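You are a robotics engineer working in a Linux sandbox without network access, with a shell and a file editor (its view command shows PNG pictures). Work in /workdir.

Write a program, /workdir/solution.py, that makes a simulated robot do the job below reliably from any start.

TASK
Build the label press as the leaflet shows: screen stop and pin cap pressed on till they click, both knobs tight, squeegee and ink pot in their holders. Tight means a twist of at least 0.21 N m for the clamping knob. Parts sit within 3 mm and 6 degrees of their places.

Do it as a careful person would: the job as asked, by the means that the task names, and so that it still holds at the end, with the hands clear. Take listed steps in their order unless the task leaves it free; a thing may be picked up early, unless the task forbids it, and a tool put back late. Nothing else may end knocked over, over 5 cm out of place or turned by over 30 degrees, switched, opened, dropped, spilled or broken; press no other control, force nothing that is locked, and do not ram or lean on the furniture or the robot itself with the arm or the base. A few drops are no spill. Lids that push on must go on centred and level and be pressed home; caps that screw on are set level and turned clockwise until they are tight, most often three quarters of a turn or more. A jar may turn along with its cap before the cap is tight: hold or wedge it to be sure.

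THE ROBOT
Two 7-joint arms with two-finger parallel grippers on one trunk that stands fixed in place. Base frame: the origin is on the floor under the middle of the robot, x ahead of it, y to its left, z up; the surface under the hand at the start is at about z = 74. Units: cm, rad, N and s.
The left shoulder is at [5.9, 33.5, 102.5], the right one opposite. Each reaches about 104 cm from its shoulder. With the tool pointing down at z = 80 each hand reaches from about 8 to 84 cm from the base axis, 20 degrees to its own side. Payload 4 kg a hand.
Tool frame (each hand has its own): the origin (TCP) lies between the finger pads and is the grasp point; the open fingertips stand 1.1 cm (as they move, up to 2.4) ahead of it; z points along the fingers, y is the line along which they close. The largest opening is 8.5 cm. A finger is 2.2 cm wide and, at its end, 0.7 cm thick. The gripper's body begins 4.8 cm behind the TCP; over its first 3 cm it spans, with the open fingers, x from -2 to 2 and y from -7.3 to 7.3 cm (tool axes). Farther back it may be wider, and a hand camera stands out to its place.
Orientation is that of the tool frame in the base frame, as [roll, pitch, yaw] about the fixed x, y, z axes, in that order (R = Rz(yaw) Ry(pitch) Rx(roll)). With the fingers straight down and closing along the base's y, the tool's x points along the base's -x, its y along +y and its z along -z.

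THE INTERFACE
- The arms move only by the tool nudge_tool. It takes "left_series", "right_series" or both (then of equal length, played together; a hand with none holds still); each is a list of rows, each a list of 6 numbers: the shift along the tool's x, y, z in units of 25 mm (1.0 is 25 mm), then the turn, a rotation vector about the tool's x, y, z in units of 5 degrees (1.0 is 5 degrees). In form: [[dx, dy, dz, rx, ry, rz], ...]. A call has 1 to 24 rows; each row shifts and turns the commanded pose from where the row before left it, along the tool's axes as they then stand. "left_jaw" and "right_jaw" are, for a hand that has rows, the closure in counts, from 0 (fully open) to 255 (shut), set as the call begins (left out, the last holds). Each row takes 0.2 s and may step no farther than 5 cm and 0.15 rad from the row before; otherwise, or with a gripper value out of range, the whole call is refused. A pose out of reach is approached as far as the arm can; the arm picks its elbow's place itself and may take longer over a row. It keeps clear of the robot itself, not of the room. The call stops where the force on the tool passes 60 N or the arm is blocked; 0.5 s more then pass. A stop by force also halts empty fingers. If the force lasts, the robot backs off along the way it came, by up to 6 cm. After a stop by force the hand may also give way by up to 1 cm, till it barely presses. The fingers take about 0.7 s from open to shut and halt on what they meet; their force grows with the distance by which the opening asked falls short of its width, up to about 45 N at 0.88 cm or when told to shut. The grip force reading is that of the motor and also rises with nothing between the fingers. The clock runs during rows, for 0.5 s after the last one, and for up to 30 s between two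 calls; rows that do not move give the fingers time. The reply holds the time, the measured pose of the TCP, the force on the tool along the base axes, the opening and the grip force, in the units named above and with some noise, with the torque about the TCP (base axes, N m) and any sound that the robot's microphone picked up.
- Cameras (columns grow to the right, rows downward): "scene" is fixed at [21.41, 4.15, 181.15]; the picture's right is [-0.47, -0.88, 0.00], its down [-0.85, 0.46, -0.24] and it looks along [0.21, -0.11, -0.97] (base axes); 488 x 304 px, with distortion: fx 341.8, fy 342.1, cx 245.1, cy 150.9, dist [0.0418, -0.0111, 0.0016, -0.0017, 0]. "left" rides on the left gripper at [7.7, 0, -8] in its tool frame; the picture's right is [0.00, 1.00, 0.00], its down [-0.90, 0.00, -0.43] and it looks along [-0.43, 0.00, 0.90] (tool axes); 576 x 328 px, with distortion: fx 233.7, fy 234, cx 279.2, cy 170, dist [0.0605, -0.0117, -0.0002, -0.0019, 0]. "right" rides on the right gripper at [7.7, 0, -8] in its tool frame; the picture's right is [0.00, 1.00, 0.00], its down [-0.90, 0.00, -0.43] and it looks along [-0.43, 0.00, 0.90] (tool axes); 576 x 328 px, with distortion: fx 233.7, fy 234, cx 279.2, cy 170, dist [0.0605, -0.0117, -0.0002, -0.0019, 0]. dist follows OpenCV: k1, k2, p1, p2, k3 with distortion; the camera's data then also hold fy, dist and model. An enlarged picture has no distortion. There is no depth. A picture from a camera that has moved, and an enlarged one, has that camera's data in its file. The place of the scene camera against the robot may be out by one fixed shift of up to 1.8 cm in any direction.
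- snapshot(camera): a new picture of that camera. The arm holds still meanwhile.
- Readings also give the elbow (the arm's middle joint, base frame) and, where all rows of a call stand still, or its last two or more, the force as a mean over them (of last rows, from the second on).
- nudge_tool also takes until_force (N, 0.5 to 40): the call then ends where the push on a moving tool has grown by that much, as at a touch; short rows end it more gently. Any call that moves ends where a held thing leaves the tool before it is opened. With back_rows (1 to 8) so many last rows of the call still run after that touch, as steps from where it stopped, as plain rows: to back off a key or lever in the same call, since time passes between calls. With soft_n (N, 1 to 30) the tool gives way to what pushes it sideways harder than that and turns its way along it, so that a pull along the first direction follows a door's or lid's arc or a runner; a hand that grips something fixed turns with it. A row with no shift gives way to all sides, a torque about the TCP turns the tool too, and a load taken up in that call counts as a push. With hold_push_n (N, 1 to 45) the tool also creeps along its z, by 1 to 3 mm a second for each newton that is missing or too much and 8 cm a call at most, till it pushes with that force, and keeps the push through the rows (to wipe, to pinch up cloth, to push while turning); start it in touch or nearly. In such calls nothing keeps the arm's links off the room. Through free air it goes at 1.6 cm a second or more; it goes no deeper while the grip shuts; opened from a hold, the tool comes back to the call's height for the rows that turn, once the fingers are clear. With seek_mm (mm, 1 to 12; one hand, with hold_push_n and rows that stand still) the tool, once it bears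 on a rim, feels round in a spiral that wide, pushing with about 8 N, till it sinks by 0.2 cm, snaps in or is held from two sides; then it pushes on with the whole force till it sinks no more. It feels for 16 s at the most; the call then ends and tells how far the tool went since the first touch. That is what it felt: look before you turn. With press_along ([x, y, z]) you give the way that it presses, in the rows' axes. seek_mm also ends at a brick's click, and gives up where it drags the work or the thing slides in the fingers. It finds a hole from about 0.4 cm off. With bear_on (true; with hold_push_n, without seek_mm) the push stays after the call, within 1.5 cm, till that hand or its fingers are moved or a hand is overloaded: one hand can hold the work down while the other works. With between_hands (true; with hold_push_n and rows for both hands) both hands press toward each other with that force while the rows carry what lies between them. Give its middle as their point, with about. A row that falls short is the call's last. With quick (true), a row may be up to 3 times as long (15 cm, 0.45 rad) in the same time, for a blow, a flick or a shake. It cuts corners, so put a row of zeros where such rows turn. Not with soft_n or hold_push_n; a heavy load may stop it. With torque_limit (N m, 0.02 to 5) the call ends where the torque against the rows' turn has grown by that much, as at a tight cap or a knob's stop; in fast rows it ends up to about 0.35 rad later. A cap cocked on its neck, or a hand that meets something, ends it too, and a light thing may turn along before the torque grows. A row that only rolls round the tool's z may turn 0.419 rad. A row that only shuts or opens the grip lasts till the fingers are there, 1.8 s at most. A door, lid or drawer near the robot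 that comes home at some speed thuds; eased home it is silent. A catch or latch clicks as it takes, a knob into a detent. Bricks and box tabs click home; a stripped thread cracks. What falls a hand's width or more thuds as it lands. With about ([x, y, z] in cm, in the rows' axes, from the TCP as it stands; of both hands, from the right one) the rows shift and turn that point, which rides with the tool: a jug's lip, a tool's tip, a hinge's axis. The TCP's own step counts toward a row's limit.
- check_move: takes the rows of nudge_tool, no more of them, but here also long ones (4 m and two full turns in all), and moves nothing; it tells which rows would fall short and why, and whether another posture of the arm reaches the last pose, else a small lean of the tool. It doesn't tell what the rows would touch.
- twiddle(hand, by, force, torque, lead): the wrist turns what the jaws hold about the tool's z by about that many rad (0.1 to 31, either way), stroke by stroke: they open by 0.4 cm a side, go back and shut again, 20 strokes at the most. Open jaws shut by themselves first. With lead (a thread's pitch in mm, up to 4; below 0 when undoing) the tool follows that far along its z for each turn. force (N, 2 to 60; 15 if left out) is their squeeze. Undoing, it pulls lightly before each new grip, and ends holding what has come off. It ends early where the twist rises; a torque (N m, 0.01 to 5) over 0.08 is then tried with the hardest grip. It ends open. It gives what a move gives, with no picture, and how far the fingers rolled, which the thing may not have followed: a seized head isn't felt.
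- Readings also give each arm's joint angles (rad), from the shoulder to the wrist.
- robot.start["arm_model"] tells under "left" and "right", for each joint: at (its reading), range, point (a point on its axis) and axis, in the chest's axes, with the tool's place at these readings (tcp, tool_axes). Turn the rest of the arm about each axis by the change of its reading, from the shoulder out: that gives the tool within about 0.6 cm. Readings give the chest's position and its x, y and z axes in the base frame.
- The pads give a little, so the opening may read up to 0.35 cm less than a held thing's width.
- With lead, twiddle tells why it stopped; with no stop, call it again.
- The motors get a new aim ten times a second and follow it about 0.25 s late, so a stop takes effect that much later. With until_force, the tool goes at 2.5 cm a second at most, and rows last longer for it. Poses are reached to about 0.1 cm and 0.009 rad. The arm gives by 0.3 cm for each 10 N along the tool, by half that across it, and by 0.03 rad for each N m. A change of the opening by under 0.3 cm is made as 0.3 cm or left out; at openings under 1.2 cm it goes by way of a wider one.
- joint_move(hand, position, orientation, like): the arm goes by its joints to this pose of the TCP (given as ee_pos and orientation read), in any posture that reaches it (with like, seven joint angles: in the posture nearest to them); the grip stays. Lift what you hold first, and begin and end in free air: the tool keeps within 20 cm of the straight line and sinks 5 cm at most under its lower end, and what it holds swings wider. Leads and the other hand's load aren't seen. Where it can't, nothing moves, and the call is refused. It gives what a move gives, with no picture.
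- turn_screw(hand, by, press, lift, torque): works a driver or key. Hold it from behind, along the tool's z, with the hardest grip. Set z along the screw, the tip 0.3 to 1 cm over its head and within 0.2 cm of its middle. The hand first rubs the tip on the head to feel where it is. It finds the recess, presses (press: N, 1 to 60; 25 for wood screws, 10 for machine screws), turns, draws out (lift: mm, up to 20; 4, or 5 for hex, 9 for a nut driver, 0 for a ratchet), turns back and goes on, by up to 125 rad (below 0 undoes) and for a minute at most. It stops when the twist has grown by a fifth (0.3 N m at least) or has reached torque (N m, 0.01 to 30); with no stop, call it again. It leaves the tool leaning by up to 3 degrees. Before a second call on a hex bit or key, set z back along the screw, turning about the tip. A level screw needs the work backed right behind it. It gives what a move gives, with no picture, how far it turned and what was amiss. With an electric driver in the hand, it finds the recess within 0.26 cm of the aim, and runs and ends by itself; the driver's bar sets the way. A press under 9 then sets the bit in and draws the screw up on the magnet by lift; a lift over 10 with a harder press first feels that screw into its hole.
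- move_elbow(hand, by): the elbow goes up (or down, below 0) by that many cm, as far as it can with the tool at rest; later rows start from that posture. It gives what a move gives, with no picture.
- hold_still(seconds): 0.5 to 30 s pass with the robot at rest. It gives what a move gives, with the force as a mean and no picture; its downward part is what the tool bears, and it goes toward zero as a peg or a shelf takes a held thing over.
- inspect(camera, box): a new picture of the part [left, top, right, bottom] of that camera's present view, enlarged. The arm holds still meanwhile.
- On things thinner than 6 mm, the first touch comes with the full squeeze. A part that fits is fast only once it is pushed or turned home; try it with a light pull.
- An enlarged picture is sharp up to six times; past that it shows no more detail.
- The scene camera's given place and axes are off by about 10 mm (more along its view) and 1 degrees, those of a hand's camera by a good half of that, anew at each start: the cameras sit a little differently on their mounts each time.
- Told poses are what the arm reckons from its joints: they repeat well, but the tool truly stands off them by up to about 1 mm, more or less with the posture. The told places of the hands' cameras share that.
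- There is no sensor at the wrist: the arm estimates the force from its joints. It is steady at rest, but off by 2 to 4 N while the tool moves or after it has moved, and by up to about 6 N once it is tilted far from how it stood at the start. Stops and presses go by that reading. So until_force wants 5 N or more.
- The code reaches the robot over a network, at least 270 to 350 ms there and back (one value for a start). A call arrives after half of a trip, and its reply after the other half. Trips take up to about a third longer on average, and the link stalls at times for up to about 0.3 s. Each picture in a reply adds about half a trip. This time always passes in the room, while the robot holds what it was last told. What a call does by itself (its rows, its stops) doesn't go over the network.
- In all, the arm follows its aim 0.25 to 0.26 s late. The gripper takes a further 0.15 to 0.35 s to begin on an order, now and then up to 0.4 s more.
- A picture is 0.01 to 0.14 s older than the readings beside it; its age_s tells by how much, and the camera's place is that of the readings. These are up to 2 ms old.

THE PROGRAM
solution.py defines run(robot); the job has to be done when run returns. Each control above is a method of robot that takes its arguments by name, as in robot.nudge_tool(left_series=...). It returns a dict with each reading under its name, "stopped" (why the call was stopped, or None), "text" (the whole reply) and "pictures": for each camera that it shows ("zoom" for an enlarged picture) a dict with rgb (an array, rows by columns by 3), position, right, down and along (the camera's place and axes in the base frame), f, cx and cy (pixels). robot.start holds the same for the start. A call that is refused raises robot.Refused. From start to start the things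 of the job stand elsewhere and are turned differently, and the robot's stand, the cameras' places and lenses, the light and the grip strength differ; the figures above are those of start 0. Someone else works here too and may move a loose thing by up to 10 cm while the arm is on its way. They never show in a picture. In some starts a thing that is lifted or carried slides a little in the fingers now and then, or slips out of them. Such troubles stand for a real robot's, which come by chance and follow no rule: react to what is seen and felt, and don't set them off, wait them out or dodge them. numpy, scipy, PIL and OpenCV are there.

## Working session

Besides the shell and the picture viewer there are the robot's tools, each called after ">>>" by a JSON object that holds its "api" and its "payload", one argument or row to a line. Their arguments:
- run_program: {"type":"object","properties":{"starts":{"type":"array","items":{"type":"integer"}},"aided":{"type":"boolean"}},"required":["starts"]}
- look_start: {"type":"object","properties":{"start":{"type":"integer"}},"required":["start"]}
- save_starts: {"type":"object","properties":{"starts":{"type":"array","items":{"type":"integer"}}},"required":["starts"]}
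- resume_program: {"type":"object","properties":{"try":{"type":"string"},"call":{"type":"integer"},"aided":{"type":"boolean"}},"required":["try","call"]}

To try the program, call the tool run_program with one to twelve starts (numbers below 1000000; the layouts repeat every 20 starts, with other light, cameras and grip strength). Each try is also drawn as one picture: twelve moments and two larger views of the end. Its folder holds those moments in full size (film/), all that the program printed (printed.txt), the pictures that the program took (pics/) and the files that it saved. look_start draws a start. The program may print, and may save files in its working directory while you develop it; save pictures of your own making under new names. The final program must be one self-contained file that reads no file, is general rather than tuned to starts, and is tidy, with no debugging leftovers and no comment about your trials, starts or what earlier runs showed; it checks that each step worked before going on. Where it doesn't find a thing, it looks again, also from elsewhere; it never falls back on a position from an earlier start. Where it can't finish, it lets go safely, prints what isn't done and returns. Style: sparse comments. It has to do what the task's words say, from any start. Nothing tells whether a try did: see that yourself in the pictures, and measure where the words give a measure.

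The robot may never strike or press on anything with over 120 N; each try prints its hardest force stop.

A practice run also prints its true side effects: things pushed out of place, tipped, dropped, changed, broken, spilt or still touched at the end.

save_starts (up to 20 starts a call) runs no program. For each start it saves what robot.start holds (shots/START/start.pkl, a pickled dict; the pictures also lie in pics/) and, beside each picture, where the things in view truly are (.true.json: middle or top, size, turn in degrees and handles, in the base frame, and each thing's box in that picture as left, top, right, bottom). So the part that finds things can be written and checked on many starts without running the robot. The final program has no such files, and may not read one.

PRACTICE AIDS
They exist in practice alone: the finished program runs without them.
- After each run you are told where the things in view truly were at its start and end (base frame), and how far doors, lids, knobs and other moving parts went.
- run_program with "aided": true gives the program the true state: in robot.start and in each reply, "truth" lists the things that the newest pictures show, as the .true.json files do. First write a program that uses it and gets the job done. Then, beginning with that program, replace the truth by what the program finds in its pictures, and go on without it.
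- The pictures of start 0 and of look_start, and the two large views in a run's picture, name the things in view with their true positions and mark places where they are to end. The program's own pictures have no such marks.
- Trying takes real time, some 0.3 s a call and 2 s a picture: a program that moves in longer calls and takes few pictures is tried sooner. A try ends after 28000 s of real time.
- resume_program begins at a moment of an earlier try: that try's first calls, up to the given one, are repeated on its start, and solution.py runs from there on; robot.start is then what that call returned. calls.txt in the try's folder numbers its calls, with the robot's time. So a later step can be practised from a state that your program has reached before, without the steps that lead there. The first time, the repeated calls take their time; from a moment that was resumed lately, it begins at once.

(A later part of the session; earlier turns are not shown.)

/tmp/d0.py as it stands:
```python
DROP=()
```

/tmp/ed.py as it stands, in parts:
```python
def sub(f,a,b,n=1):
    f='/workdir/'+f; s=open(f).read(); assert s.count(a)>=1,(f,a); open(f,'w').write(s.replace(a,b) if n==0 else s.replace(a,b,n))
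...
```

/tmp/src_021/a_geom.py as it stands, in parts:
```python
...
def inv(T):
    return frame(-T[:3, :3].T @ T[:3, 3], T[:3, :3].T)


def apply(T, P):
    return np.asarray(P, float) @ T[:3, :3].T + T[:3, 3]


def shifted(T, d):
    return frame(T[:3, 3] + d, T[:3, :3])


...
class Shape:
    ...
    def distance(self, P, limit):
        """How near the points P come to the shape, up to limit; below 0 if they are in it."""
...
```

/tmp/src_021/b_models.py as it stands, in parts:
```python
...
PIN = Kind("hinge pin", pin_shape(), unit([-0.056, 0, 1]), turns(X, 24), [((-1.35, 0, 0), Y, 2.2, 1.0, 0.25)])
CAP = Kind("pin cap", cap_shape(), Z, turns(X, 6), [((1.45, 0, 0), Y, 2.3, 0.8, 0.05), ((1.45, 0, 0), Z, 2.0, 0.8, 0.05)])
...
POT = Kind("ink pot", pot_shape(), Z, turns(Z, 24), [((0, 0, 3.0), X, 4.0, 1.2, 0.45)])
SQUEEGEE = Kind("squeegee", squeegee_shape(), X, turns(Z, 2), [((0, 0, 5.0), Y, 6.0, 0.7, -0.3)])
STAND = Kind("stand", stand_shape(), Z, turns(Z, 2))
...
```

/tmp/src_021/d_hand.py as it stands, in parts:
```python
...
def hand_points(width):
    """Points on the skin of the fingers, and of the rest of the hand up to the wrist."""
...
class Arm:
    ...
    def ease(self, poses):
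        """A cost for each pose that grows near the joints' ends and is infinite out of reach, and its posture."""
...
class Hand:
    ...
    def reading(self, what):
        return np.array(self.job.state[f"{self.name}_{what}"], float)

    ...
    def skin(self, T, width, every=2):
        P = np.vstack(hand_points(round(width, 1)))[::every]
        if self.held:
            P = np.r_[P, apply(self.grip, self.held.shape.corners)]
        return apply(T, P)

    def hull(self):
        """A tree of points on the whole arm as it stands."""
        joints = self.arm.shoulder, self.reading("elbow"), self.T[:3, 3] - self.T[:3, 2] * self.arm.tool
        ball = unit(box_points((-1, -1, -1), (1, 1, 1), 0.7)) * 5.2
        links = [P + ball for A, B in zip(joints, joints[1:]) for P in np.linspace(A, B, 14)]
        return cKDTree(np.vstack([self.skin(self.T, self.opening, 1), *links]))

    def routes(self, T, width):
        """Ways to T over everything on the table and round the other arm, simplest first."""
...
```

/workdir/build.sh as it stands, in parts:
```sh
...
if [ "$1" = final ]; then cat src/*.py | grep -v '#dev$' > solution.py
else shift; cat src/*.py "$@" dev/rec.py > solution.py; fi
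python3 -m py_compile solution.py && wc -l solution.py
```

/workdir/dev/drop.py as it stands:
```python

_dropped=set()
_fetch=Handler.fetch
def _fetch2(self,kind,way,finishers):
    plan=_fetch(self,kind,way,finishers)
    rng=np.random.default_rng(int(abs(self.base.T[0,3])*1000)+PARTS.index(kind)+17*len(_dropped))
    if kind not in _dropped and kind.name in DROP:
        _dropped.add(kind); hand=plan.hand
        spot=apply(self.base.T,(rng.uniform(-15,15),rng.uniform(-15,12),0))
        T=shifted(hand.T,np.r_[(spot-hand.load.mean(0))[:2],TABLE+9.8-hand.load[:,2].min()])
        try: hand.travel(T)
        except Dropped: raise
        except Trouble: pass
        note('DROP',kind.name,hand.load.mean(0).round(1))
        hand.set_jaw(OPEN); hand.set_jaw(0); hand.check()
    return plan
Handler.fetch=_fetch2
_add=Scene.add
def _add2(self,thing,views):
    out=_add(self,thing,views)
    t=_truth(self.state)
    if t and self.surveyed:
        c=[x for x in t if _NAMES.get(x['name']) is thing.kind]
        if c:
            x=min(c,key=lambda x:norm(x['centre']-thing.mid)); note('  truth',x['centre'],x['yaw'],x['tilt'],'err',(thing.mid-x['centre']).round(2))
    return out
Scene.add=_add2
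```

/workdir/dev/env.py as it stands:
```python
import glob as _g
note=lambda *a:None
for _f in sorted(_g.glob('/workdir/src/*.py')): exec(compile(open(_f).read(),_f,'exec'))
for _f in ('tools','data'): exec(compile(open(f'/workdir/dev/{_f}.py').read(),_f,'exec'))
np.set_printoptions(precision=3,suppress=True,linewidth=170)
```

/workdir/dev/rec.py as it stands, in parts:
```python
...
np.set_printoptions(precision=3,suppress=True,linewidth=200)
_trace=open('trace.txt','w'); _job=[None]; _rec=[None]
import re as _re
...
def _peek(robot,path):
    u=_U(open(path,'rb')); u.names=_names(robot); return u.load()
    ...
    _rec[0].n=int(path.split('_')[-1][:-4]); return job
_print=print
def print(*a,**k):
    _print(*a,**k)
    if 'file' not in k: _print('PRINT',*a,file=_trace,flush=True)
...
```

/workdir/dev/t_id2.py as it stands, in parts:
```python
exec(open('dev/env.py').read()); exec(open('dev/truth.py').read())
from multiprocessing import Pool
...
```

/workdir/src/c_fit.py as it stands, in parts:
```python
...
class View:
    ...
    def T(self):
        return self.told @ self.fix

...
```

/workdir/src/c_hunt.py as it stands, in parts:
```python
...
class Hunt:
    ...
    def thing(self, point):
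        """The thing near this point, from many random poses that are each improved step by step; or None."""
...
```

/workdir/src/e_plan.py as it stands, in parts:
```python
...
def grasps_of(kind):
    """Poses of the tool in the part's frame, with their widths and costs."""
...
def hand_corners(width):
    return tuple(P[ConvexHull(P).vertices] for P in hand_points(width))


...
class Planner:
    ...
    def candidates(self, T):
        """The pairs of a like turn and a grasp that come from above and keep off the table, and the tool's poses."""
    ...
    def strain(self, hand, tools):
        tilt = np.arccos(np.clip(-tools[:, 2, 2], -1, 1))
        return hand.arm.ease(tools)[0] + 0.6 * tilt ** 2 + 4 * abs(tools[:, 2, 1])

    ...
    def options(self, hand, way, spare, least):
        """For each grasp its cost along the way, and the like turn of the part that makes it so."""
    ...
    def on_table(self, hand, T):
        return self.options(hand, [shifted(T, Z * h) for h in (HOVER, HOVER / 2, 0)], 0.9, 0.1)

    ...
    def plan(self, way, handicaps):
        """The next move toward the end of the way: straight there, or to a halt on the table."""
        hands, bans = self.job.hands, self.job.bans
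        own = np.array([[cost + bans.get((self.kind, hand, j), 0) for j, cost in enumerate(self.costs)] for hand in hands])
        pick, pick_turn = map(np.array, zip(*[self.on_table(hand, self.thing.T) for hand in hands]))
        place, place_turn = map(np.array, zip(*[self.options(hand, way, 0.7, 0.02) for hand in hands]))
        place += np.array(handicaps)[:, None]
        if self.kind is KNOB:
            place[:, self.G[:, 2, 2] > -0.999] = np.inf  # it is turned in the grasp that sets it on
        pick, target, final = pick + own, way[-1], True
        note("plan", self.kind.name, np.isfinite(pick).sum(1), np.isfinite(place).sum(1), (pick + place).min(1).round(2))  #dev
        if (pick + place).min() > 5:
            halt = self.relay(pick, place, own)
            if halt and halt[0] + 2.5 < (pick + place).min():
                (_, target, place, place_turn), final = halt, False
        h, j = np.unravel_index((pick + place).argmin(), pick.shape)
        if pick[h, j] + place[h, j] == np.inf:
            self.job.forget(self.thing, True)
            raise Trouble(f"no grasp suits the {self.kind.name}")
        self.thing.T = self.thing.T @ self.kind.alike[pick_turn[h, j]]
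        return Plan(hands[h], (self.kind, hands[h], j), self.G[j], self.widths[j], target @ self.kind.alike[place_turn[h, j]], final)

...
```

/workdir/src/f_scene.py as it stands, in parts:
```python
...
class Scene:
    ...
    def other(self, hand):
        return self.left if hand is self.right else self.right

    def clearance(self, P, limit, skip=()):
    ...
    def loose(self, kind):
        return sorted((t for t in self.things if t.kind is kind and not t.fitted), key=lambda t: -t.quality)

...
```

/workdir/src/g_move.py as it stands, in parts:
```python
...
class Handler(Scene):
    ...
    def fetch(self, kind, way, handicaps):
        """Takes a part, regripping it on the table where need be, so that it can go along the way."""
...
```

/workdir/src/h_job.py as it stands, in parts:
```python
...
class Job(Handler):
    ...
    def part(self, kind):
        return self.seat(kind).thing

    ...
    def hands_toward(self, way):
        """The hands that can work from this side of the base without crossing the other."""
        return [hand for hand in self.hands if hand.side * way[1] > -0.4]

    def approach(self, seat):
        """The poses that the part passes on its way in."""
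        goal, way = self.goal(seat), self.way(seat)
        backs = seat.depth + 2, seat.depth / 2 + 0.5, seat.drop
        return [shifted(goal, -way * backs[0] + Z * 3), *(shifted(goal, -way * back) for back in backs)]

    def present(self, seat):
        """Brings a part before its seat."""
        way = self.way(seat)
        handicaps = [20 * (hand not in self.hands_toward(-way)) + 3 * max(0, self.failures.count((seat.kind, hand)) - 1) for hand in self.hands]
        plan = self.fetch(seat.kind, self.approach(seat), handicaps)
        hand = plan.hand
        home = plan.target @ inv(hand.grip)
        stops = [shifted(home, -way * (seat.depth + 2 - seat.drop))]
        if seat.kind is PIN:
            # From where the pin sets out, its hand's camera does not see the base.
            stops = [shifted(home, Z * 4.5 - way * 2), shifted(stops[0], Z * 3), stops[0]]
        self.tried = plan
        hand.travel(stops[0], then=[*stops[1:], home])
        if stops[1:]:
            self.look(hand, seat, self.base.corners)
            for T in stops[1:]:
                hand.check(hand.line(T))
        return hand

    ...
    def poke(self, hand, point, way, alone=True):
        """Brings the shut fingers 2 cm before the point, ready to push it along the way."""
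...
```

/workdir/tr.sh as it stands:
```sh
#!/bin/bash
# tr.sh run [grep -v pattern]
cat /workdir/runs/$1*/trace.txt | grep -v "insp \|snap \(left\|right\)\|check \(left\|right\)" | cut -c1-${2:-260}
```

```bash
cd /workdir; ./tr.sh 023_start114 250 | awk '/relook pin cap/{n++} n==2||n==6' | grep -v "^mouth\|^regard" | sed -n '7,14p;20,48p' | cut -c1-200; grep -n "check" runs/023_start114/trace.txt | head -12 | cut -c1-330; cat > /tmp/t_sq.py <<'EOF'
exec(open('dev/env.py').read())
exec(open('dev/rec.py').read().split("_print=print")[0].replace("open('trace.txt','w')","sys.stdout"))
class FakeRobot: pass
job=_peek(FakeRobot(),'runs/023_start114/state_745.pkl')
seat=job.seat(SQUEEGEE); W=job.approach(seat)
pl=Planner(job,job.loose(SQUEEGEE)[0])
ang=np.degrees(np.arctan2(pl.G[:,0,2],-pl.G[:,2,2])).round()
from collections import Counter
for hand in job.hands:
    c,_=pl.options(hand,W,0.7,0.02); print(hand.name,'place',sorted(Counter(ang[np.isfinite(c)].tolist()).items()))
    c,_=pl.on_table(hand,pl.thing.T); print(hand.name,'pick',sorted(Counter(ang[np.isfinite(c)].tolist()).items()))
    i,j,tools=pl.candidates(W[-1]); moves=[T@inv(W[-1]) for T in W]
    st=np.array([pl.strain(hand,m@tools) for m in moves])
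    for k in np.flatnonzero((abs(ang[j])>=30)&(abs(ang[j])<=45)&(i==0)&(pl.costs[j]<0.31)):
        print('  ',ang[j[k]],tools[k][:3,2].round(2),tools[k][:3,0].round(1),st[:,k].round(1),[(t.name,round(t.shape.distance(apply(inv(t.T)@tools[k],np.vstack(hand_points(6.7))),0.5),1)) for t in job.things if t.kind is not SQUEEGEE and t.shape.distance(apply(inv(t.T)@tools[k],np.vstack(hand_points(6.7))),0.5)<0.4])
EOF
python3 /tmp/t_sq.py
```

```text
 # 413 664.1 nudge r10 [28.82, -31.62, 82.2] F[0.1, 0.2, -0.5] w2.29 
PRINT the fingers can't get there to push
CHECKPOINT 414
 # 415 666.9 nudge r4 [28.78, -31.61, 86.15] F[-1.2, -0.1, -1.8] w2.29 {'until_force': 15} 
 # 417 669.5 nudge r7 [49.03, -44.06, 79.82] F[-0.6, 0.1, -0.1] w2.29 
 # 420 671.7 nudge r2 [48.99, -43.95, 77.72] F[-0.6, 1.2, -1.2] w2.29 
 # 421 673.7 nudge r5 [49.04, -43.95, 76.86] F[-1.6, -0.8, 0.8] w2.29 {'until_force': 6} stopped in row 5 (right hand): TOUCH
 # 422 675.1 nudge r1 [49.04, -43.96, 76.85] F[-1.7, -0.8, 0.3] w3.48 {'right_jaw': 152} 
left place [(-30.0, 4), (-15.0, 10), (0.0, 10), (15.0, 10), (30.0, 4)]
left pick [(-135.0, 4), (-120.0, 6), (-105.0, 8), (-90.0, 10), (-75.0, 8), (-60.0, 6), (-45.0, 4), (45.0, 4), (60.0, 6), (75.0, 8), (90.0, 10), (105.0, 8), (120.0, 6), (135.0, 4)]
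   45.0 [-0.71  0.02 -0.71] [ 0.7 -0.  -0.7] [inf inf inf inf] []
   45.0 [-0.71  0.02 -0.71] [-0.7  0.   0.7] [inf inf inf inf] []
   30.0 [-0.5   0.01 -0.87] [ 0.9 -0.  -0.5] [inf inf inf inf] []
   30.0 [-0.5   0.01 -0.87] [-0.9  0.   0.5] [inf inf inf inf] []
   -30.0 [ 0.5  -0.01 -0.87] [ 0.9 -0.   0.5] [0.2 0.2 0.2 0.2] [('screen', np.float64(0.1))]
   -30.0 [ 0.5  -0.01 -0.87] [-0.9  0.  -0.5] [0.2 0.2 0.2 0.2] [('screen', np.float64(0.1))]
   -45.0 [ 0.71 -0.02 -0.71] [ 0.7 -0.   0.7] [0.4 0.4 0.4 0.4] [('screen', np.float64(-0.5))]
   -45.0 [ 0.71 -0.02 -0.71] [-0.7  0.  -0.7] [0.4 0.4 0.4 0.4] [('screen', np.float64(-0.5))]
right place [(-30.0, 10), (-15.0, 10), (0.0, 10), (15.0, 10), (30.0, 10)]
right pick [(-135.0, 4), (-120.0, 6), (-105.0, 8), (105.0, 8), (120.0, 6), (135.0, 4)]
   45.0 [-0.71  0.02 -0.71] [ 0.7 -0.  -0.7] [inf 1.2 0.9 0.8] []
   45.0 [-0.71  0.02 -0.71] [-0.7  0.   0.7] [inf 1.3 1.  0.9] []
   30.0 [-0.5   0.01 -0.87] [ 0.9 -0.  -0.5] [0.2 0.2 0.2 0.2] []
   30.0 [-0.5   0.01 -0.87] [-0.9  0.   0.5] [0.3 0.3 0.3 0.3] []
   -30.0 [ 0.5  -0.01 -0.87] [ 0.9 -0.   0.5] [0.2 0.2 0.5 0.7] [('screen', np.float64(0.1))]
   -30.0 [ 0.5  -0.01 -0.87] [-0.9  0.  -0.5] [0.2 0.2 0.5 0.7] [('screen', np.float64(0.1))]
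   -45.0 [ 0.71 -0.02 -0.71] [ 0.7 -0.   0.7] [1.5 1.8 2.  2.1] [('screen', np.float64(-0.5))]
   -45.0 [ 0.71 -0.02 -0.71] [-0.7  0.  -0.7] [1.5 1.8 2.  2. ] [('screen', np.float64(-0.5))]
```

```bash
cd /workdir; sed -i 's/\[((0, 0, 5.0), Y, 6.0, 0.7, -0.3)\]/[((0, 0, 5.0), Y, 6.0, 0.7, -0.55)]/' src/b_models.py; python3 /tmp/t_sq.py | grep "pick\|place"; awk '/^regard pin cap/{n++} n>=1' runs/023_start114/trace.txt | sed -n '1,6p' | cut -c1-200;  ./tr.sh 023_start114 200 | awk '/3.8\]/{f=1} f' | head -40 | tail -28; cat > /tmp/t_pk.py <<'EOF'
exec(open('dev/env.py').read())
exec(open('dev/rec.py').read().split("_print=print")[0].replace("open('trace.txt','w')","sys.stdout"))
class FakeRobot: pass
job=_peek(FakeRobot(),'runs/023_start114/state_414.pkl')
way=-job.way(job.seat(CAP)); point=apply(job.part(PIN).T,(-1.9,0,0)); print(point,way, job.right.T.round(2), job.right.reading('elbow'))
def vf(hand,poses,costs,alone,jaw,margin,ahead):
    e=hand.arm.ease(poses)[0]; other=job.other(hand).hull(); c=e+costs
    print(len(poses),np.isfinite(e).sum())
    for k in c.argsort()[:np.isfinite(c).sum()][:25]:
        print(poses[k][:3,2].round(2),poses[k][:3,0].round(1),c[k].round(2),round(job.clearance(hand.skin(poses[k],jaw),2),2),round(other.query(hand.skin(shifted(poses[k],2*ahead),jaw))[0].min(),1), len(list(itertools.islice(hand.routes(poses[k],8.5),2))))
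    return True
job.view_from=vf
job.poke(job.left,point,way,False)
EOF
python3 /tmp/t_pk.py
```

```text
left place [(-30.0, 6), (-15.0, 12), (0.0, 12), (15.0, 12), (30.0, 6)]
left pick [(-150.0, 1), (-135.0, 6), (-120.0, 8), (-105.0, 10), (-90.0, 12), (-75.0, 10), (-60.0, 8), (-45.0, 6), (-30.0, 1), (30.0, 1), (45.0, 6), (60.0, 8), (75.0, 10), (90.0, 12), (105.0, 10), (120.0, 8), (135.0, 6), (150.0, 1)]
right place [(-30.0, 12), (-15.0, 12), (0.0, 12), (15.0, 12), (30.0, 12)]
right pick [(-150.0, 1), (-135.0, 6), (-120.0, 8), (-105.0, 10), (105.0, 10), (120.0, 8), (135.0, 6), (150.0, 1)]
regard pin cap (([-0.03, 0.05, -0.02, -0. , 0.01, 0. ]), 0.74, 0.85) (([-0.03, 0.06, -0.01, -0. , 0.02, 0. ]), 0.72, 0.82)
 # 413 664.1 nudge r10 [28.82, -31.62, 82.2] F[0.1, 0.2, -0.5] w2.29 
PRINT the fingers can't get there to push
CHECKPOINT 414
 # 415 666.9 nudge r4 [28.78, -31.61, 86.15] F[-1.2, -0.1, -1.8] w2.29 {'until_force': 15} 
 # 417 669.5 nudge r7 [49.03, -44.06, 79.82] F[-0.6, 0.1, -0.1] w2.29 
 # 494 781.0 move_ r0 [28.65, -31.68, 82.3] F[-1.4, 0.5, -0.4] w2.29 {'by': 1.82} 
 # 497 787.0 joint l0 [50.53, -30.54, 101.03] F[2.0, 0.3, -0.3] w8.53 
 # 499 789.2 nudge l4 [50.55, -30.58, 82.36] F[-0.9, 0.0, -0.3] w0.0 {'left_jaw': 255} 
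 # 501 792.0 nudge l8 [48.64, -30.57, 82.33] F[0.4, 0.4, -0.6] w0.0 {'until_force': 7} 
register [-0.075 0.017 0.02 0.001 0.001 -0.003] 0.61 126
regard pin cap (([ 0. , 0.01, -0. , 0. , 0. , -0. ]), 0.72, 0.91) (([ 0.01, 0.01, -0.01, 0. , 0. , -0. ]), 0.72, 0.91)
line up [ 1.277 0.008 0.084 0. 0.002 -0.004]
 # 504 794.5 nudge r2 [29.93, -31.66, 82.35] F[-1.0, 0.4, -0.5] w2.29 
register [ 0.017 -0.041 0.034 -0. -0.001 -0. ] 0.73 127
regard pin cap (([-0., -0., -0., 0., 0., -0.]), 0.74, 0.93) (([-0.1, -0. , 0.1, 0. , 0. , -0. ]), 0.63, 0.81)
line up [ 0.082 0.051 0.079 -0. -0.004 -0.006]
 # 507 796.8 nudge r1 [30.0, -31.62, 82.43] F[-1.3, 0.7, -1.2] w2.29 
 # 508 799.4 nudge r9 [32.1, -31.74, 82.4] F[-3.4, 1.1, 0.1] w2.29 {'until_force': 9} 
short -0.1
 # 509 800.8 nudge l3 [48.68, -30.57, 82.34] F[3.4, 0.1, -0.7] w0.0 r3 [32.07, -31.74, 82.38] F[-4.1, 1.0, -0.3] w2.29 
 # 510 803.3 nudge l8 [48.75, -30.38, 82.42] F[7.1, -0.8, -0.2] w0.0 r8 [32.19, -31.76, 82.37] F[-8.8, 0.2, -0.8] w2.29 
squeeze 8.0
 # 511 805.7 nudge l8 [48.71, -30.34, 82.48] F[10.5, -3.4, -0.1] w0.0 r8 [32.27, -31.76, 82.34] F[-13.4, 0.9, -0.3] w2.29 heard: snap
squeeze 12.0
short -0.25
 # 512 807.0 nudge l3 [48.69, -30.4, 82.49] F[5.9, -1.6, -0.7] w0.0 r3 [32.22, -31.72, 82.33] F[-6.8, 0.0, -1.9] w2.29 
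ease 6.4
 # 513 808.4 nudge l3 [48.66, -30.49, 82.46] F[3.1, -0.4, 0.0] w0.0 r3 [32.14, -31.75, 82.35] F[-4.9, 0.1, -2.2] w2.29 
ease 4.0
 # 514 809.8 nudge l3 [48.61, -30.6, 82.4] F[1.3, -0.9, 0.6] w0.0 r3 [32.1, -31.75, 82.4] F[-3.0, 0.2, -2.4] w2.29 
ease 2.2
 # 515 811.3 nudge r1 [32.19, -31.73, 82.42] F[-1.7, 0.8, -0.6] w3.2 {'right_jaw': 161} 
 # 516 812.7 nudge r3 [32.18, -31.7, 84.47] F[-1.1, 0.0, -0.1] w3.2 
[ 47.421 -32.081  80.51 ] [-1.     0.024 -0.   ] [[  0.96  -0.02  -0.27  28.77]
 [ -0.02  -1.     0.   -31.62]
 [ -0.27   0.    -0.96  82.13]
 [  0.     0.     0.     1.  ]] [ 24.01 -32.41 140.51]
72 6
[-0.02 -0.64 -0.77] [ 1. -0. -0.] 0.35 2.0 1.3 2
[-0.01 -0.34 -0.94] [ 1. -0. -0.] 0.38 2.0 0.4 2
[-0.01 -0.34 -0.94] [-1.  0.  0.] 0.38 2.0 0.3 2
[-0.02 -0.64 -0.77] [-1.  0.  0.] 0.55 2.0 1.6 0
[-0.02 -0.87 -0.5 ] [ 1. -0. -0.] 0.78 2.0 1.9 2
[-0.02 -0.87 -0.5 ] [-1.  0.  0.] 0.78 1.37 2.7 0
```

```bash
cd /workdir; cat > /tmp/p3.py <<'EOF'
exec(open('/tmp/ed.py').read())
f='src/e_plan.py'
sub(f,"place += np.array(handicaps)[:, None]","place += handicaps")
f='src/h_job.py'
sub(f,'''        handicaps = [20 * (hand not in self.hands_toward(-way)) + 3 * max(0, self.failures.count((seat.kind, hand)) - 1) for hand in self.hands]
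        plan = self.fetch(seat.kind, self.approach(seat), handicaps)
''','''        plan = self.fetch(seat.kind, self.approach(seat), self.handicaps(seat))
''')
sub(f,'''    def present(self, seat):
''','''    def handicaps(self, seat):
        """Costs, for each hand and grasp, of being the one that fits the part."""
        fit = self.hands_toward(-self.way(seat))
        costs = np.array([[20 * (hand not in fit) + 3 * max(0, self.failures.count((seat.kind, hand)) - 1)] for hand in self.hands])
        if seat.kind is CAP:
            # The other hand needs room at the far end of the pin.
            return costs + [0.15 * (apply(G, hand_corners(2.5)[1]) @ seat.way).max() for G in grasps_of(CAP)[0]]
        return costs

    def present(self, seat):
''')
EOF
python3 /tmp/p3.py; ./res.sh /tmp/d0.py dev/drop.py
```

```text
2656 solution.py
```

>>> {"api": "run_program", "payload": {
  "starts": [132,134,122,133],
  "aided": true
}}

```text
start 132: the program ran to its end; ended at 4151 s after 2659 calls; force stops 0; side effects: none; picture: runs/024_start132/film.png
truly, at the start (base frame, cm): press base middle [44.6, -16.5, 77.3], turned -171.0 degrees; platen post middle [44.8, 11.7, 76.0], turned 64.0 degrees; label platen middle [49.1, 28.9, 75.0], turned 17.0 degrees; hinge block middle [52.1, 1.7, 77.7], turned 35.0 degrees; hinge block middle [30.2, -35.0, 77.7], turned 108.0 degrees; press head middle [54.1, -48.0, 75.7], turned 120.0 degrees; hinge pin middle [51.4, 13.4, 76.4], turned 0.0 degrees; printing screen middle [31.9, -60.8, 74.7], turned -159.0 degrees; clamp bar middle [23.3, 36.2, 74.5], turned 178.0 degrees; squeegee middle [33.8, 31.9, 74.9], turned -70.0 degrees; white ink pot middle [34.1, 21.8, 76.0], turned -58.0 degrees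; pin cap middle [50.8, -35.0, 75.0], turned 75.0 degrees; screen stop middle [33.4, 38.8, 74.9], turned -172.0 degrees; clamping knob middle [56.6, -36.9, 75.1], turned 91.0 degrees; clamping knob middle [27.5, -21.0, 75.1], turned 80.0 degrees; leaflet middle [73.6, -6.9, 87.3], turned -89.0 degrees
truly, at the end (base frame, cm): press base middle [42.8, -16.7, 77.3], turned -172.0 degrees; label platen middle [42.4, -13.6, 78.7], turned -172.0 degrees; hinge block middle [49.7, -26.3, 78.4], turned 8.0 degrees; hinge block middle [39.0, -27.9, 78.4], turned 8.0 degrees; press head middle [44.2, -25.1, 80.9], turned -172.0 degrees; hinge pin middle [51.4, 13.4, 76.4], turned 0.0 degrees; printing screen middle [31.9, -60.8, 74.7], turned -159.0 degrees; clamp bar middle [23.3, 36.2, 74.5], turned 178.0 degrees; squeegee middle [33.8, 31.9, 74.9], turned -70.0 degrees; white ink pot middle [34.1, 21.8, 76.0], turned -58.0 degrees; pin cap middle [50.8, -35.0, 75.0], turned 75.0 degrees; screen stop middle [41.3, -6.2, 77.4], turned -156.0 degrees; clamping knob middle [56.6, -36.9, 75.1], turned 91.0 degrees; clamping knob middle [27.5, -21.0, 75.1], turned 80.0 degrees
the hinge block slipped out of the fingers
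no grasp suits the hinge pin
no grasp suits the hinge pin
no grasp suits the hinge pin
Stopping: the hinge pin is not to be found
Not done: hinge pin, pin cap, screen, clamp bar, knob, knob, ink pot, squeegee
# worst 63.57 press head [-0.23 -0.05 -0.07] t0 y0; hinge pin [-12.33 -39.13  -4.2 ] t0 y0; pin cap [-12.76   8.73  -5.6 ] t0 y0; screen [16.86 43.77 -6.09] t0 y13; clamp bar [ 12.04 -62.08  -6.55] t0 y-10; knob [-7.98 14.91 -7.65] t0 y0; knob [12.66 -4.84 -7.65] t0 y0; ink pot [ -5.58 -34.33  -0.78] t0 y0; squeegee [ 11.53 -44.38  -3.1 ] t0 y12
# real 4297 s, waiting 3902 s; robot 4151 s

start 134: the program ran to its end; ended at 1681 s after 837 calls; force stops 0; side effects: none; picture: runs/024_start134/film.png
truly, at the start (base frame, cm): press base middle [39.6, -21.4, 77.3], turned 179.0 degrees; platen post middle [44.3, -2.9, 76.0], turned -75.0 degrees; label platen middle [33.4, 7.7, 75.0], turned 1.0 degrees; hinge block middle [40.6, 15.3, 77.7], turned -8.0 degrees; hinge block middle [54.0, -50.2, 77.7], turned 175.0 degrees; press head middle [55.0, -62.3, 75.7], turned 64.0 degrees; hinge pin middle [56.4, 8.4, 76.4], turned 0.0 degrees; printing screen middle [35.1, -56.2, 74.7], turned -67.0 degrees; clamp bar middle [61.2, 11.4, 74.5], turned 96.0 degrees; squeegee middle [49.7, 25.8, 74.9], turned -84.0 degrees; white ink pot middle [50.7, -3.7, 76.0], turned -164.0 degrees; pin cap middle [44.0, -41.8, 75.0], turned 63.0 degrees; screen stop middle [57.5, -12.3, 74.9], turned -133.0 degrees; clamping knob middle [34.0, -41.5, 75.1], turned -90.0 degrees; clamping knob middle [25.6, -40.9, 75.1], turned -144.0 degrees; leaflet middle [78.7, -12.5, 87.3], turned -85.0 degrees
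truly, at the end (base frame, cm): press base middle [39.6, -21.4, 77.3], turned 179.0 degrees; hinge block middle [33.9, -31.7, 78.4], turned 178.0 degrees; hinge block middle [44.7, -32.0, 78.4], turned 178.0 degrees; press head middle [39.3, -29.9, 80.9], turned 178.0 degrees; hinge pin middle [39.7, -31.9, 80.4], turned -92.0 degrees; printing screen middle [39.6, -19.9, 80.7], turned 179.0 degrees; clamp bar middle [39.4, -28.5, 80.9], turned -1.0 degrees; squeegee middle [49.0, -16.6, 77.9], turned 179.0 degrees; white ink pot middle [30.8, -16.1, 76.7], turned 82.0 degrees; pin cap middle [32.0, -31.6, 80.4], turned -92.0 degrees; screen stop middle [39.8, -10.7, 77.4], turned -111.0 degrees; clamping knob middle [36.4, -28.4, 82.6], turned -69.0 degrees; clamping knob middle [42.4, -28.6, 82.6], turned 90.0 degrees
the fingers missed the screen stop
the fingers can't get there to push
the fingers can't get there to push
The press is built.
# worst 0.24 platen post unseen; platen unseen; pin cap [ 0.02 -0.13 -0.2 ] t0 y0
# real 1856 s, waiting 1792 s; robot 1680 s

start 122: the program ran to its end; ended at 1471 s after 696 calls; force stops 0; side effects: none; picture: runs/024_start122/film.png
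truly, at the start (base frame, cm): press base middle [48.6, -23.0, 77.3], turned 90.0 degrees; platen post middle [27.4, 11.5, 76.0], turned 112.0 degrees; label platen middle [44.8, 7.8, 75.0], turned 174.0 degrees; hinge block middle [32.7, 3.8, 77.7], turned 60.0 degrees; hinge block middle [29.2, -16.3, 77.7], turned 9.0 degrees; press head middle [67.8, -44.2, 75.7], turned 156.0 degrees; hinge pin middle [56.4, 8.4, 76.4], turned 0.0 degrees; printing screen middle [34.4, -46.4, 74.7], turned -2.0 degrees; clamp bar middle [47.4, -3.3, 74.5], turned 126.0 degrees; squeegee middle [35.9, 26.1, 74.9], turned -121.0 degrees; white ink pot middle [35.5, 9.9, 76.0], turned -174.0 degrees; pin cap middle [49.6, -39.4, 75.0], turned 76.0 degrees; screen stop middle [57.8, 33.0, 74.9], turned -18.0 degrees; clamping knob middle [44.8, -63.8, 75.1], turned 28.0 degrees; clamping knob middle [47.6, -48.8, 75.1], turned -25.0 degrees; leaflet middle [76.0, -15.3, 87.3], turned -94.0 degrees
truly, at the end (base frame, cm): press base middle [48.7, -23.0, 77.3], turned 90.0 degrees; hinge block middle [38.2, -17.6, 78.4], turned -90.0 degrees; hinge block middle [38.1, -28.4, 78.4], turned 90.0 degrees; press head middle [40.1, -22.9, 80.9], turned 89.0 degrees; hinge pin middle [38.2, -23.3, 80.5], turned 179.0 degrees; printing screen middle [50.1, -23.0, 80.7], turned 90.0 degrees; clamp bar middle [41.5, -23.0, 80.9], turned 90.0 degrees; squeegee middle [53.7, -32.4, 77.9], turned 90.0 degrees; white ink pot middle [53.7, -14.2, 76.7], turned 53.0 degrees; pin cap middle [38.2, -15.6, 80.5], turned 180.0 degrees; clamping knob middle [41.5, -25.9, 82.6], turned -154.0 degrees; clamping knob middle [41.6, -19.9, 82.6], turned 141.0 degrees
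The press is built.
# worst 0.25 screen stop unseen; platen post unseen; platen unseen; clamp bar [ 0.01  0.2  -0.15] t0 y0; knob [ 0.02  0.2  -0.15] t0 y0
# real 1721 s, waiting 1665 s; robot 1470 s

start 133: the program ran to its end; ended at 1444 s after 688 calls; force stops 0; side effects: none; picture: runs/024_start133/film.png
truly, at the start (base frame, cm): press base middle [48.3, -19.9, 77.3], turned -92.0 degrees; platen post middle [37.9, 14.8, 76.0], turned 174.0 degrees; label platen middle [52.9, 4.3, 75.0], turned -77.0 degrees; hinge block middle [68.0, -17.4, 77.7], turned 24.0 degrees; hinge block middle [65.9, -33.5, 77.7], turned -83.0 degrees; press head middle [70.5, -57.6, 75.7], turned -45.0 degrees; hinge pin middle [61.4, 8.4, 76.4], turned 0.0 degrees; printing screen middle [43.3, -67.4, 74.7], turned 146.0 degrees; clamp bar middle [36.0, -3.3, 74.5], turned 176.0 degrees; squeegee middle [49.0, 27.6, 74.9], turned -87.0 degrees; white ink pot middle [36.2, 3.2, 76.0], turned -156.0 degrees; pin cap middle [58.4, -36.3, 75.0], turned 112.0 degrees; screen stop middle [44.5, 15.2, 74.9], turned -55.0 degrees; clamping knob middle [46.5, -38.1, 75.1], turned 73.0 degrees; clamping knob middle [49.5, -46.4, 75.1], turned -22.0 degrees; leaflet middle [82.8, -25.5, 87.3], turned -94.0 degrees
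truly, at the end (base frame, cm): press base middle [48.3, -19.9, 77.3], turned -92.0 degrees; hinge block middle [59.0, -14.9, 78.4], turned -93.0 degrees; hinge block middle [58.5, -25.7, 78.4], turned -92.0 degrees; press head middle [56.8, -20.3, 80.9], turned -93.0 degrees; hinge pin middle [58.7, -19.9, 80.4], turned -3.0 degrees; printing screen middle [46.7, -19.9, 80.7], turned -92.0 degrees; clamp bar middle [55.3, -20.1, 80.9], turned 87.0 degrees; squeegee middle [43.7, -10.4, 77.9], turned 88.0 degrees; white ink pot middle [43.0, -28.7, 76.7], turned 27.0 degrees; pin cap middle [58.4, -27.6, 80.4], turned -3.0 degrees; clamping knob middle [55.5, -17.2, 82.6], turned 112.0 degrees; clamping knob middle [55.2, -23.2, 82.6], turned -107.0 degrees
The press is built.
# worst 0.24 screen stop unseen; platen post unseen; platen unseen; hinge pin [-0.08 -0.11 -0.2 ] t0 y0; pin cap [-0.05 -0.1  -0.2 ] t0 y0
# real 1712 s, waiting 1658 s; robot 1443 s
```

```bash
cd /workdir; ./tr.sh 024_start132 190 | awk '/examine press head/{f=1} f' | grep -v "joint\|move_" | head -60; echo ...; ./tr.sh 024_start132 190 | grep "^hunt\|^places\|^found\|^gone\|PRINT" | tail -42 | cut -c1-150
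```

```text
examine press head [-0.089 -0.032 0.008 0.005 0.009 0.006] 0.55 540 0.89 52.2
CHECKPOINT 396
 # 399 668.4 nudge r11 [58.25, -17.43, 86.31] F[0.0, -0.1, -2.3] w8.51 {'right_jaw': 0} 
 # 401 674.1 nudge r6 [58.27, -17.41, 75.29] F[0.4, 0.4, 0.0] w8.51 {'until_force': 10} 
 # 402 676.9 nudge r10 [55.41, -17.99, 75.79] F[13.8, -0.1, 1.2] w8.51 {'until_force': 40} 
 # 403 678.0 nudge r1 [55.38, -17.98, 75.77] F[0.0, -2.9, 7.1] w8.55 
 # 404 679.8 nudge r5 [55.26, -17.85, 86.29] F[1.5, -1.2, -1.5] w8.51 
 # 407 682.8 nudge r6 [39.01, -16.92, 107.42] F[1.1, 1.3, -3.1] w8.51 {'right_jaw': 0} 
base again [ 1.08 0.2 -0. 0. -0. -0.01] 0.73
plan hinge pin [120 64] [0 0] [inf inf]
PRINT no grasp suits the hinge pin
CHECKPOINT 409
hint [51.4 13.4 76.3]
 # 412 691.9 nudge r1 [34.1, -59.93, 106.06] F[1.3, -0.8, -1.0] w8.51 
 # 416 702.3 nudge l1 [47.76, 13.36, 97.23] F[0.8, -1.0, -0.2] w8.51 {'left_jaw': 0} 
found pin cap [51.37 20.56 74.93] 0 [0. 0. 1.] 1.11
 truth [50.8, -35.0, 75.0] 75.0 90 err [ 0.57 55.56 -0.07]
hint [51.4 6.6 74.9]
 # 422 707.3 nudge l2 [47.83, 6.74, 97.32] F[-0.5, 0.1, -1.3] w8.51 {'left_jaw': 0} 
gone pin cap
mouth 2.16 1.12 0.36
found pin cap [51.36 20.84 74.93] -90 [0. 0. 1.] 1.01
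 truth [50.8, -35.0, 75.0] 75.0 90 err [ 0.56 55.84 -0.07]
hint [51.4 20.6 74.9]
 # 428 712.4 nudge l3 [47.92, 20.41, 97.26] F[-1.0, -0.3, -0.3] w8.51 {'left_jaw': 0} 
gone pin cap
found pin cap [51.33 20.18 74.93] -90 [0. 0. 1.] 1.39
 truth [50.8, -35.0, 75.0] 75.0 90 err [ 0.53 55.18 -0.07]
 # 434 716.8 nudge l3 [48.14, 14.7, 100.36] F[-0.9, 1.1, -1.0] w8.51 {'left_jaw': 0} 
 # 439 727.1 nudge l2 [41.18, 2.88, 95.87] F[-0.8, -1.7, 0.3] w8.51 {'left_jaw': 0} 
 # 443 733.5 nudge l19 [52.38, 27.87, 95.88] F[0.1, -1.7, -0.2] w8.51 {'left_jaw': 0} 
places (([47.2, 35.6, 84.1]), 0.19) (([64. , 36.8, 85.9]), 0.18) (([31. , 35. , 84.1]), 0.15)
 # 447 739.4 nudge l13 [43.62, 35.37, 101.34] F[1.1, 0.1, -0.8] w8.51 {'left_jaw': 0} 
 # 450 741.9 nudge l1 [43.72, 35.39, 101.4] F[0.8, -0.6, -0.4] w8.51 {'left_jaw': 0} 
 # 455 752.5 nudge l1 [43.96, 24.72, 97.66] F[-0.6, -0.8, -0.1] w8.51 {'left_jaw': 0} 
 # 459 760.3 nudge l19 [43.0, 45.84, 97.67] F[0.5, -2.3, -0.3] w8.51 {'left_jaw': 0} 
 # 462 765.1 nudge l15 [33.91, 60.03, 105.94] F[0.2, -0.2, -1.5] w8.51 
 # 466 772.4 nudge r1 [45.5, 32.57, 101.51] F[0.0, -0.2, -3.2] w8.51 {'right_jaw': 0} 
hunt hinge pin [58.92 47.99 81.69] [0.93 0.04 0.35] 0.15 0.49
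 # 470 784.1 nudge r1 [34.03, -59.98, 106.08] F[-0.3, 0.2, -1.5] w8.51 
 # 474 788.7 nudge l1 [60.4, 36.66, 103.25] F[0.0, -0.2, -0.3] w8.51 {'left_jaw': 0} 
 # 479 798.2 nudge l1 [60.65, 26.0, 99.57] F[0.1, -0.4, 1.0] w8.51 {'left_jaw': 0} 
 # 483 804.2 nudge l19 [59.62, 46.94, 99.53] F[0.6, -1.3, 0.2] w8.51 {'left_jaw': 0} 
 # 487 807.7 nudge l6 [53.46, 40.92, 99.52] F[1.0, 0.5, -2.5] w8.51 {'left_jaw': 0} 
hunt hinge pin [79.59 24.92 85.61] [ 0.12 0.44 -0.89] 0.26 0.06
 # 492 820.6 nudge l6 [30.49, 34.83, 101.75] F[0.7, -0.2, 0.0] w8.51 {'left_jaw': 0} 
 # 498 835.4 nudge l1 [27.8, 24.2, 97.63] F[0.3, -0.9, 0.0] w8.51 {'left_jaw': 0} 
 # 502 841.6 nudge l19 [26.56, 45.2, 97.58] F[0.2, -2.1, -0.7] w8.51 {'left_jaw': 0} 
 # 510 848.0 nudge l15 [33.95, 59.98, 106.05] F[-0.4, -0.9, -0.4] w8.51 
 # 514 855.8 nudge r1 [29.88, 31.66, 101.5] F[0.9, -0.5, -1.9] w8.51 {'right_jaw': 0} 
hunt hinge pin [44.91 48.93 81.8 ] [ 0.83 -0.55 0.11] 0.22 0.26
 # 518 868.0 nudge r1 [33.99, -60.02, 106.07] F[0.9, -1.9, -0.2] w8.51 
 # 522 874.0 nudge l1 [50.41, 15.08, 105.25] F[0.7, -1.6, -0.5] w8.51 {'left_jaw': 0} 
gone pin cap
found pin cap [51.35 20.46 74.93] -1 [-0. -0. 1.] 0.97
 truth [50.8, -35.0, 75.0] 75.0 90 err [ 0.55 55.46 -0.07]
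 # 529 885.8 nudge l1 [26.46, 17.92, 105.26] F[-0.2, -1.4, -0.5] w8.51 {'left_jaw': 0} 
gone pin cap
found pin cap [52.37 20.22 74.93] 91 [-0. -0. 1.] 1.07
 truth [50.8, -35.0, 75.0] 75.0 90 err [ 1.57 55.22 -0.07]
...
gone pin cap
found pin cap [ 50.85 -34.79 74.93] -105 [ 0. -0. 1.] 1.17
gone pin cap
found pin cap [ 50.81 -34.84 74.93] 75 [-0. -0. 1.] 1.47
gone pin cap
found pin cap [51.36 20.82 74.93] -94 [ 0. -0. 1.] 0.99
gone pin cap
found pin cap [51.37 20.19 74.93] -90 [0. 0. 1.] 1.35
gone pin cap
found pin cap [51.34 20.15 74.93] -90 [0. 0. 1.] 1.29
gone pin cap
found pin cap [51.37 20.82 74.93] -90 [0. 0. 1.] 0.96
places (([22.6, 3.4, 84.7]), 0.52) (([ 21.4, -36.8, 85.3]), 0.27) (([ 22. , -13.4, 82.9]), 0.26) (([ 20.8, -20.6, 85.3]), 0.19)
hunt hinge pin [ 16.28 -11.59 76.64] [0.01 0.95 0.31] 0.27 0.33
hunt hinge pin [ 16.24 -31.91 76. ] [ 0.1 -0.45 0.89] 0.14 0.29
hunt hinge pin [ 16.27 -18.45 76.04] [-0. 0.31 0.95] 0.31 0.29
places (([48.2, 35. , 84.7]), 0.16)
hunt hinge pin [59.91 47.17 82.61] [ 0.94 -0.31 -0.13] 0.14 0.46
places (([15.2, 14.6, 75.7]), 0.82) (([15.2, 7.4, 75.1]), 0.79) (([17. , -2.8, 78.7]), 0.53) (([18.2, 1.4, 81.1]), 0.51) (([41. , 38.6, 84.7]), 0.51)
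hunt hinge pin [15.82 3.01 74.54] [-0.03 0.44 0.9 ] 0.24 0.42
hunt hinge pin [16. -0.65 75.73] [-0.08 -0.79 0.61] 0.23 0.27
hunt hinge pin [17.09 11.2 75.32] [0.02 0.15 0.99] 0.21 0.27
places
places (([ 51.2, -75.2, 82.9]), 0.34) (([ 46.4, -75.8, 82.3]), 0.33)
hunt hinge pin [ 56.22 -80.18 75.94] [-0.21 0.31 0.93] 0.18 0.14
hunt hinge pin [ 65.16 -80. 75.69] [-0.25 0.33 0.91] 0.21 0.25
places (([ 15.8, -54.8, 75.1]), 0.69) (([ 14.6, -44.6, 75.1]), 0.48) (([ 40.4, -78.8, 78.1]), 0.32) (([ 9.2, -37.4, 78.1]), 0.26) (([ 17. , -37.4, 75.
hunt hinge pin [ 11.57 -60.87 77.64] [0.07 0.52 0.85] 0.1 0.24
hunt hinge pin [ 37.63 -79.6 75.12] [ 0.12 -0.44 0.89] 0.24 -0.0
hunt hinge pin [ 15.83 -32.73 84.32] [ 0.99 -0.12 -0.09] 0.21 0.05
places (([ 15.2, -16.2, 75.7]), 0.8) (([ 18.2, -25.2, 82.9]), 0.62) (([15.2, -8.4, 75.1]), 0.6) (([14.6, 0.6, 76.9]), 0.52) (([17.6, -2.4, 82.9]), 0.5
hunt hinge pin [ 15.85 -16.95 74.39] [-0.02 -0.95 -0.32] 0.31 0.21
hunt hinge pin [ 15.99 -23.75 74.92] [0.07 0.62 0.78] 0.31 0.26
hunt hinge pin [ 15.83 -13.56 74.35] [-0.1 0.06 0.99] 0.19 0.37
places (([ 14.8, -12.4, 75.1]), 0.47) (([ 14.8, -17.8, 75.1]), 0.45) (([14.8, 1.4, 75.1]), 0.34) (([16. , -7. , 80.5]), 0.34) (([14.8, 8. , 77.5]), 0.
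hunt hinge pin [ 15.7 -18.5 74.41] [-0.06 -0.26 0.96] 0.21 0.24
hunt hinge pin [ 15.73 -19.04 74.4 ] [-0.05 0.23 0.97] 0.19 0.18
hunt hinge pin [16.6 -3.53 76.28] [ 0.05 0.12 -0.99] 0.21 0.14
PRINT Stopping: the hinge pin is not to be found
PRINT Not done: hinge pin, pin cap, screen, clamp bar, knob, knob, ink pot, squeegee
PRINT # worst 63.57 press head [-0.23 -0.05 -0.07] t0 y0; hinge pin [-12.33 -39.13  -4.2 ] t0 y0; pin cap [-12.76   8.73  -5.6 ] t0 y0; screen [16.86 
PRINT # real 4297 s, waiting 3902 s; robot 4151 s
```

```bash
cd /workdir; ./tr.sh 024_start134 190 | awk '/plan pin cap/{f=1} /examine pin cap/{f=0} f' | grep -v "^regard\|^mouth\|^register" | awk '/PRINT|plan|relay|CHECK/{print p; print; getline; print} {p=$0}' | cut -c1-150; ./tr.sh 024_start134 190 | grep -B9 "fingers missed" | cut -c1-150;  grep -c . runs/024_start134/trace.txt
```

```text
plan pin cap [ 0 52] [80 16] [ inf 2.38]
 # 400 659.4 nudge r10 [44.05, -41.72, 83.72] F[-0.8, 1.0, -0.5] w8.52 {'right_jaw': 0} 
 # 410 672.6 nudge r10 [28.89, -31.62, 82.14] F[0.2, 1.7, 0.3] w2.28 
PRINT the fingers can't get there to push
CHECKPOINT 411
 # 421 686.9 nudge r2 [49.01, -43.95, 83.77] F[0.0, 1.1, -1.3] w3.48 
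plan pin cap [ 0 60] [80 16] [ inf 2.38]
 # 423 689.7 nudge r3 [49.1, -44.05, 83.76] F[0.9, 0.5, 0.4] w8.52 {'right_jaw': 0} 
 # 433 703.2 nudge r7 [28.87, -31.53, 82.3] F[0.3, 0.6, 0.1] w2.28 
PRINT the fingers can't get there to push
CHECKPOINT 434
 truth [49.0, -44.0, 75.0] 0.0 90 err [ 0.07 -0.08 0. ]
plan pin cap [ 0 60] [80 16] [ inf 5.67]
relay 0.78 [41.9 8. 74.9] [0. 0. 1.]
 # 493 802.7 nudge r2 [43.35, 8.06, 83.45] F[-0.1, 1.1, -0.9] w3.4 
plan pin cap [62 60] [80 16] [0.65 5.52]
 # 495 808.2 nudge r16 [34.0, -59.81, 106.12] F[0.0, 1.3, -1.3] w3.4 
 # 160 287.0 nudge r6 [33.99, -60.03, 106.02] F[-1.2, 0.7, -0.4] w8.52 
 # 161 293.4 joint l0 [52.93, -5.36, 100.98] F[-1.4, 1.1, 1.1] w8.52 
 # 163 295.8 nudge l5 [59.26, -10.72, 83.82] F[0.4, 1.0, 1.7] w8.52 {'left_jaw': 0} 
relook screen stop [-0.12 0.19 0. -0. 0. 0. ] 0.65 0.65
 # 166 298.7 nudge l3 [59.13, -10.51, 79.85] F[1.0, 2.0, 0.3] w4.32 {'left_jaw': 126} 
 # 167 300.8 nudge l1 [59.1, -10.54, 76.81] F[0.5, 2.5, 3.0] w4.32 {'until_force': 9} 
 # 168 302.6 nudge l1 [59.14, -10.49, 76.81] F[1.3, -0.2, 1.1] w0.0 {'left_jaw': 255} 
 # 169 304.3 nudge l1 [59.14, -10.49, 76.81] F[1.2, -0.2, 1.1] w4.28 {'left_jaw': 126} 
 # 170 305.5 nudge l2 [59.19, -10.48, 83.86] F[1.9, 1.2, 0.5] w4.28 
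PRINT the fingers missed the screen stop
961
```

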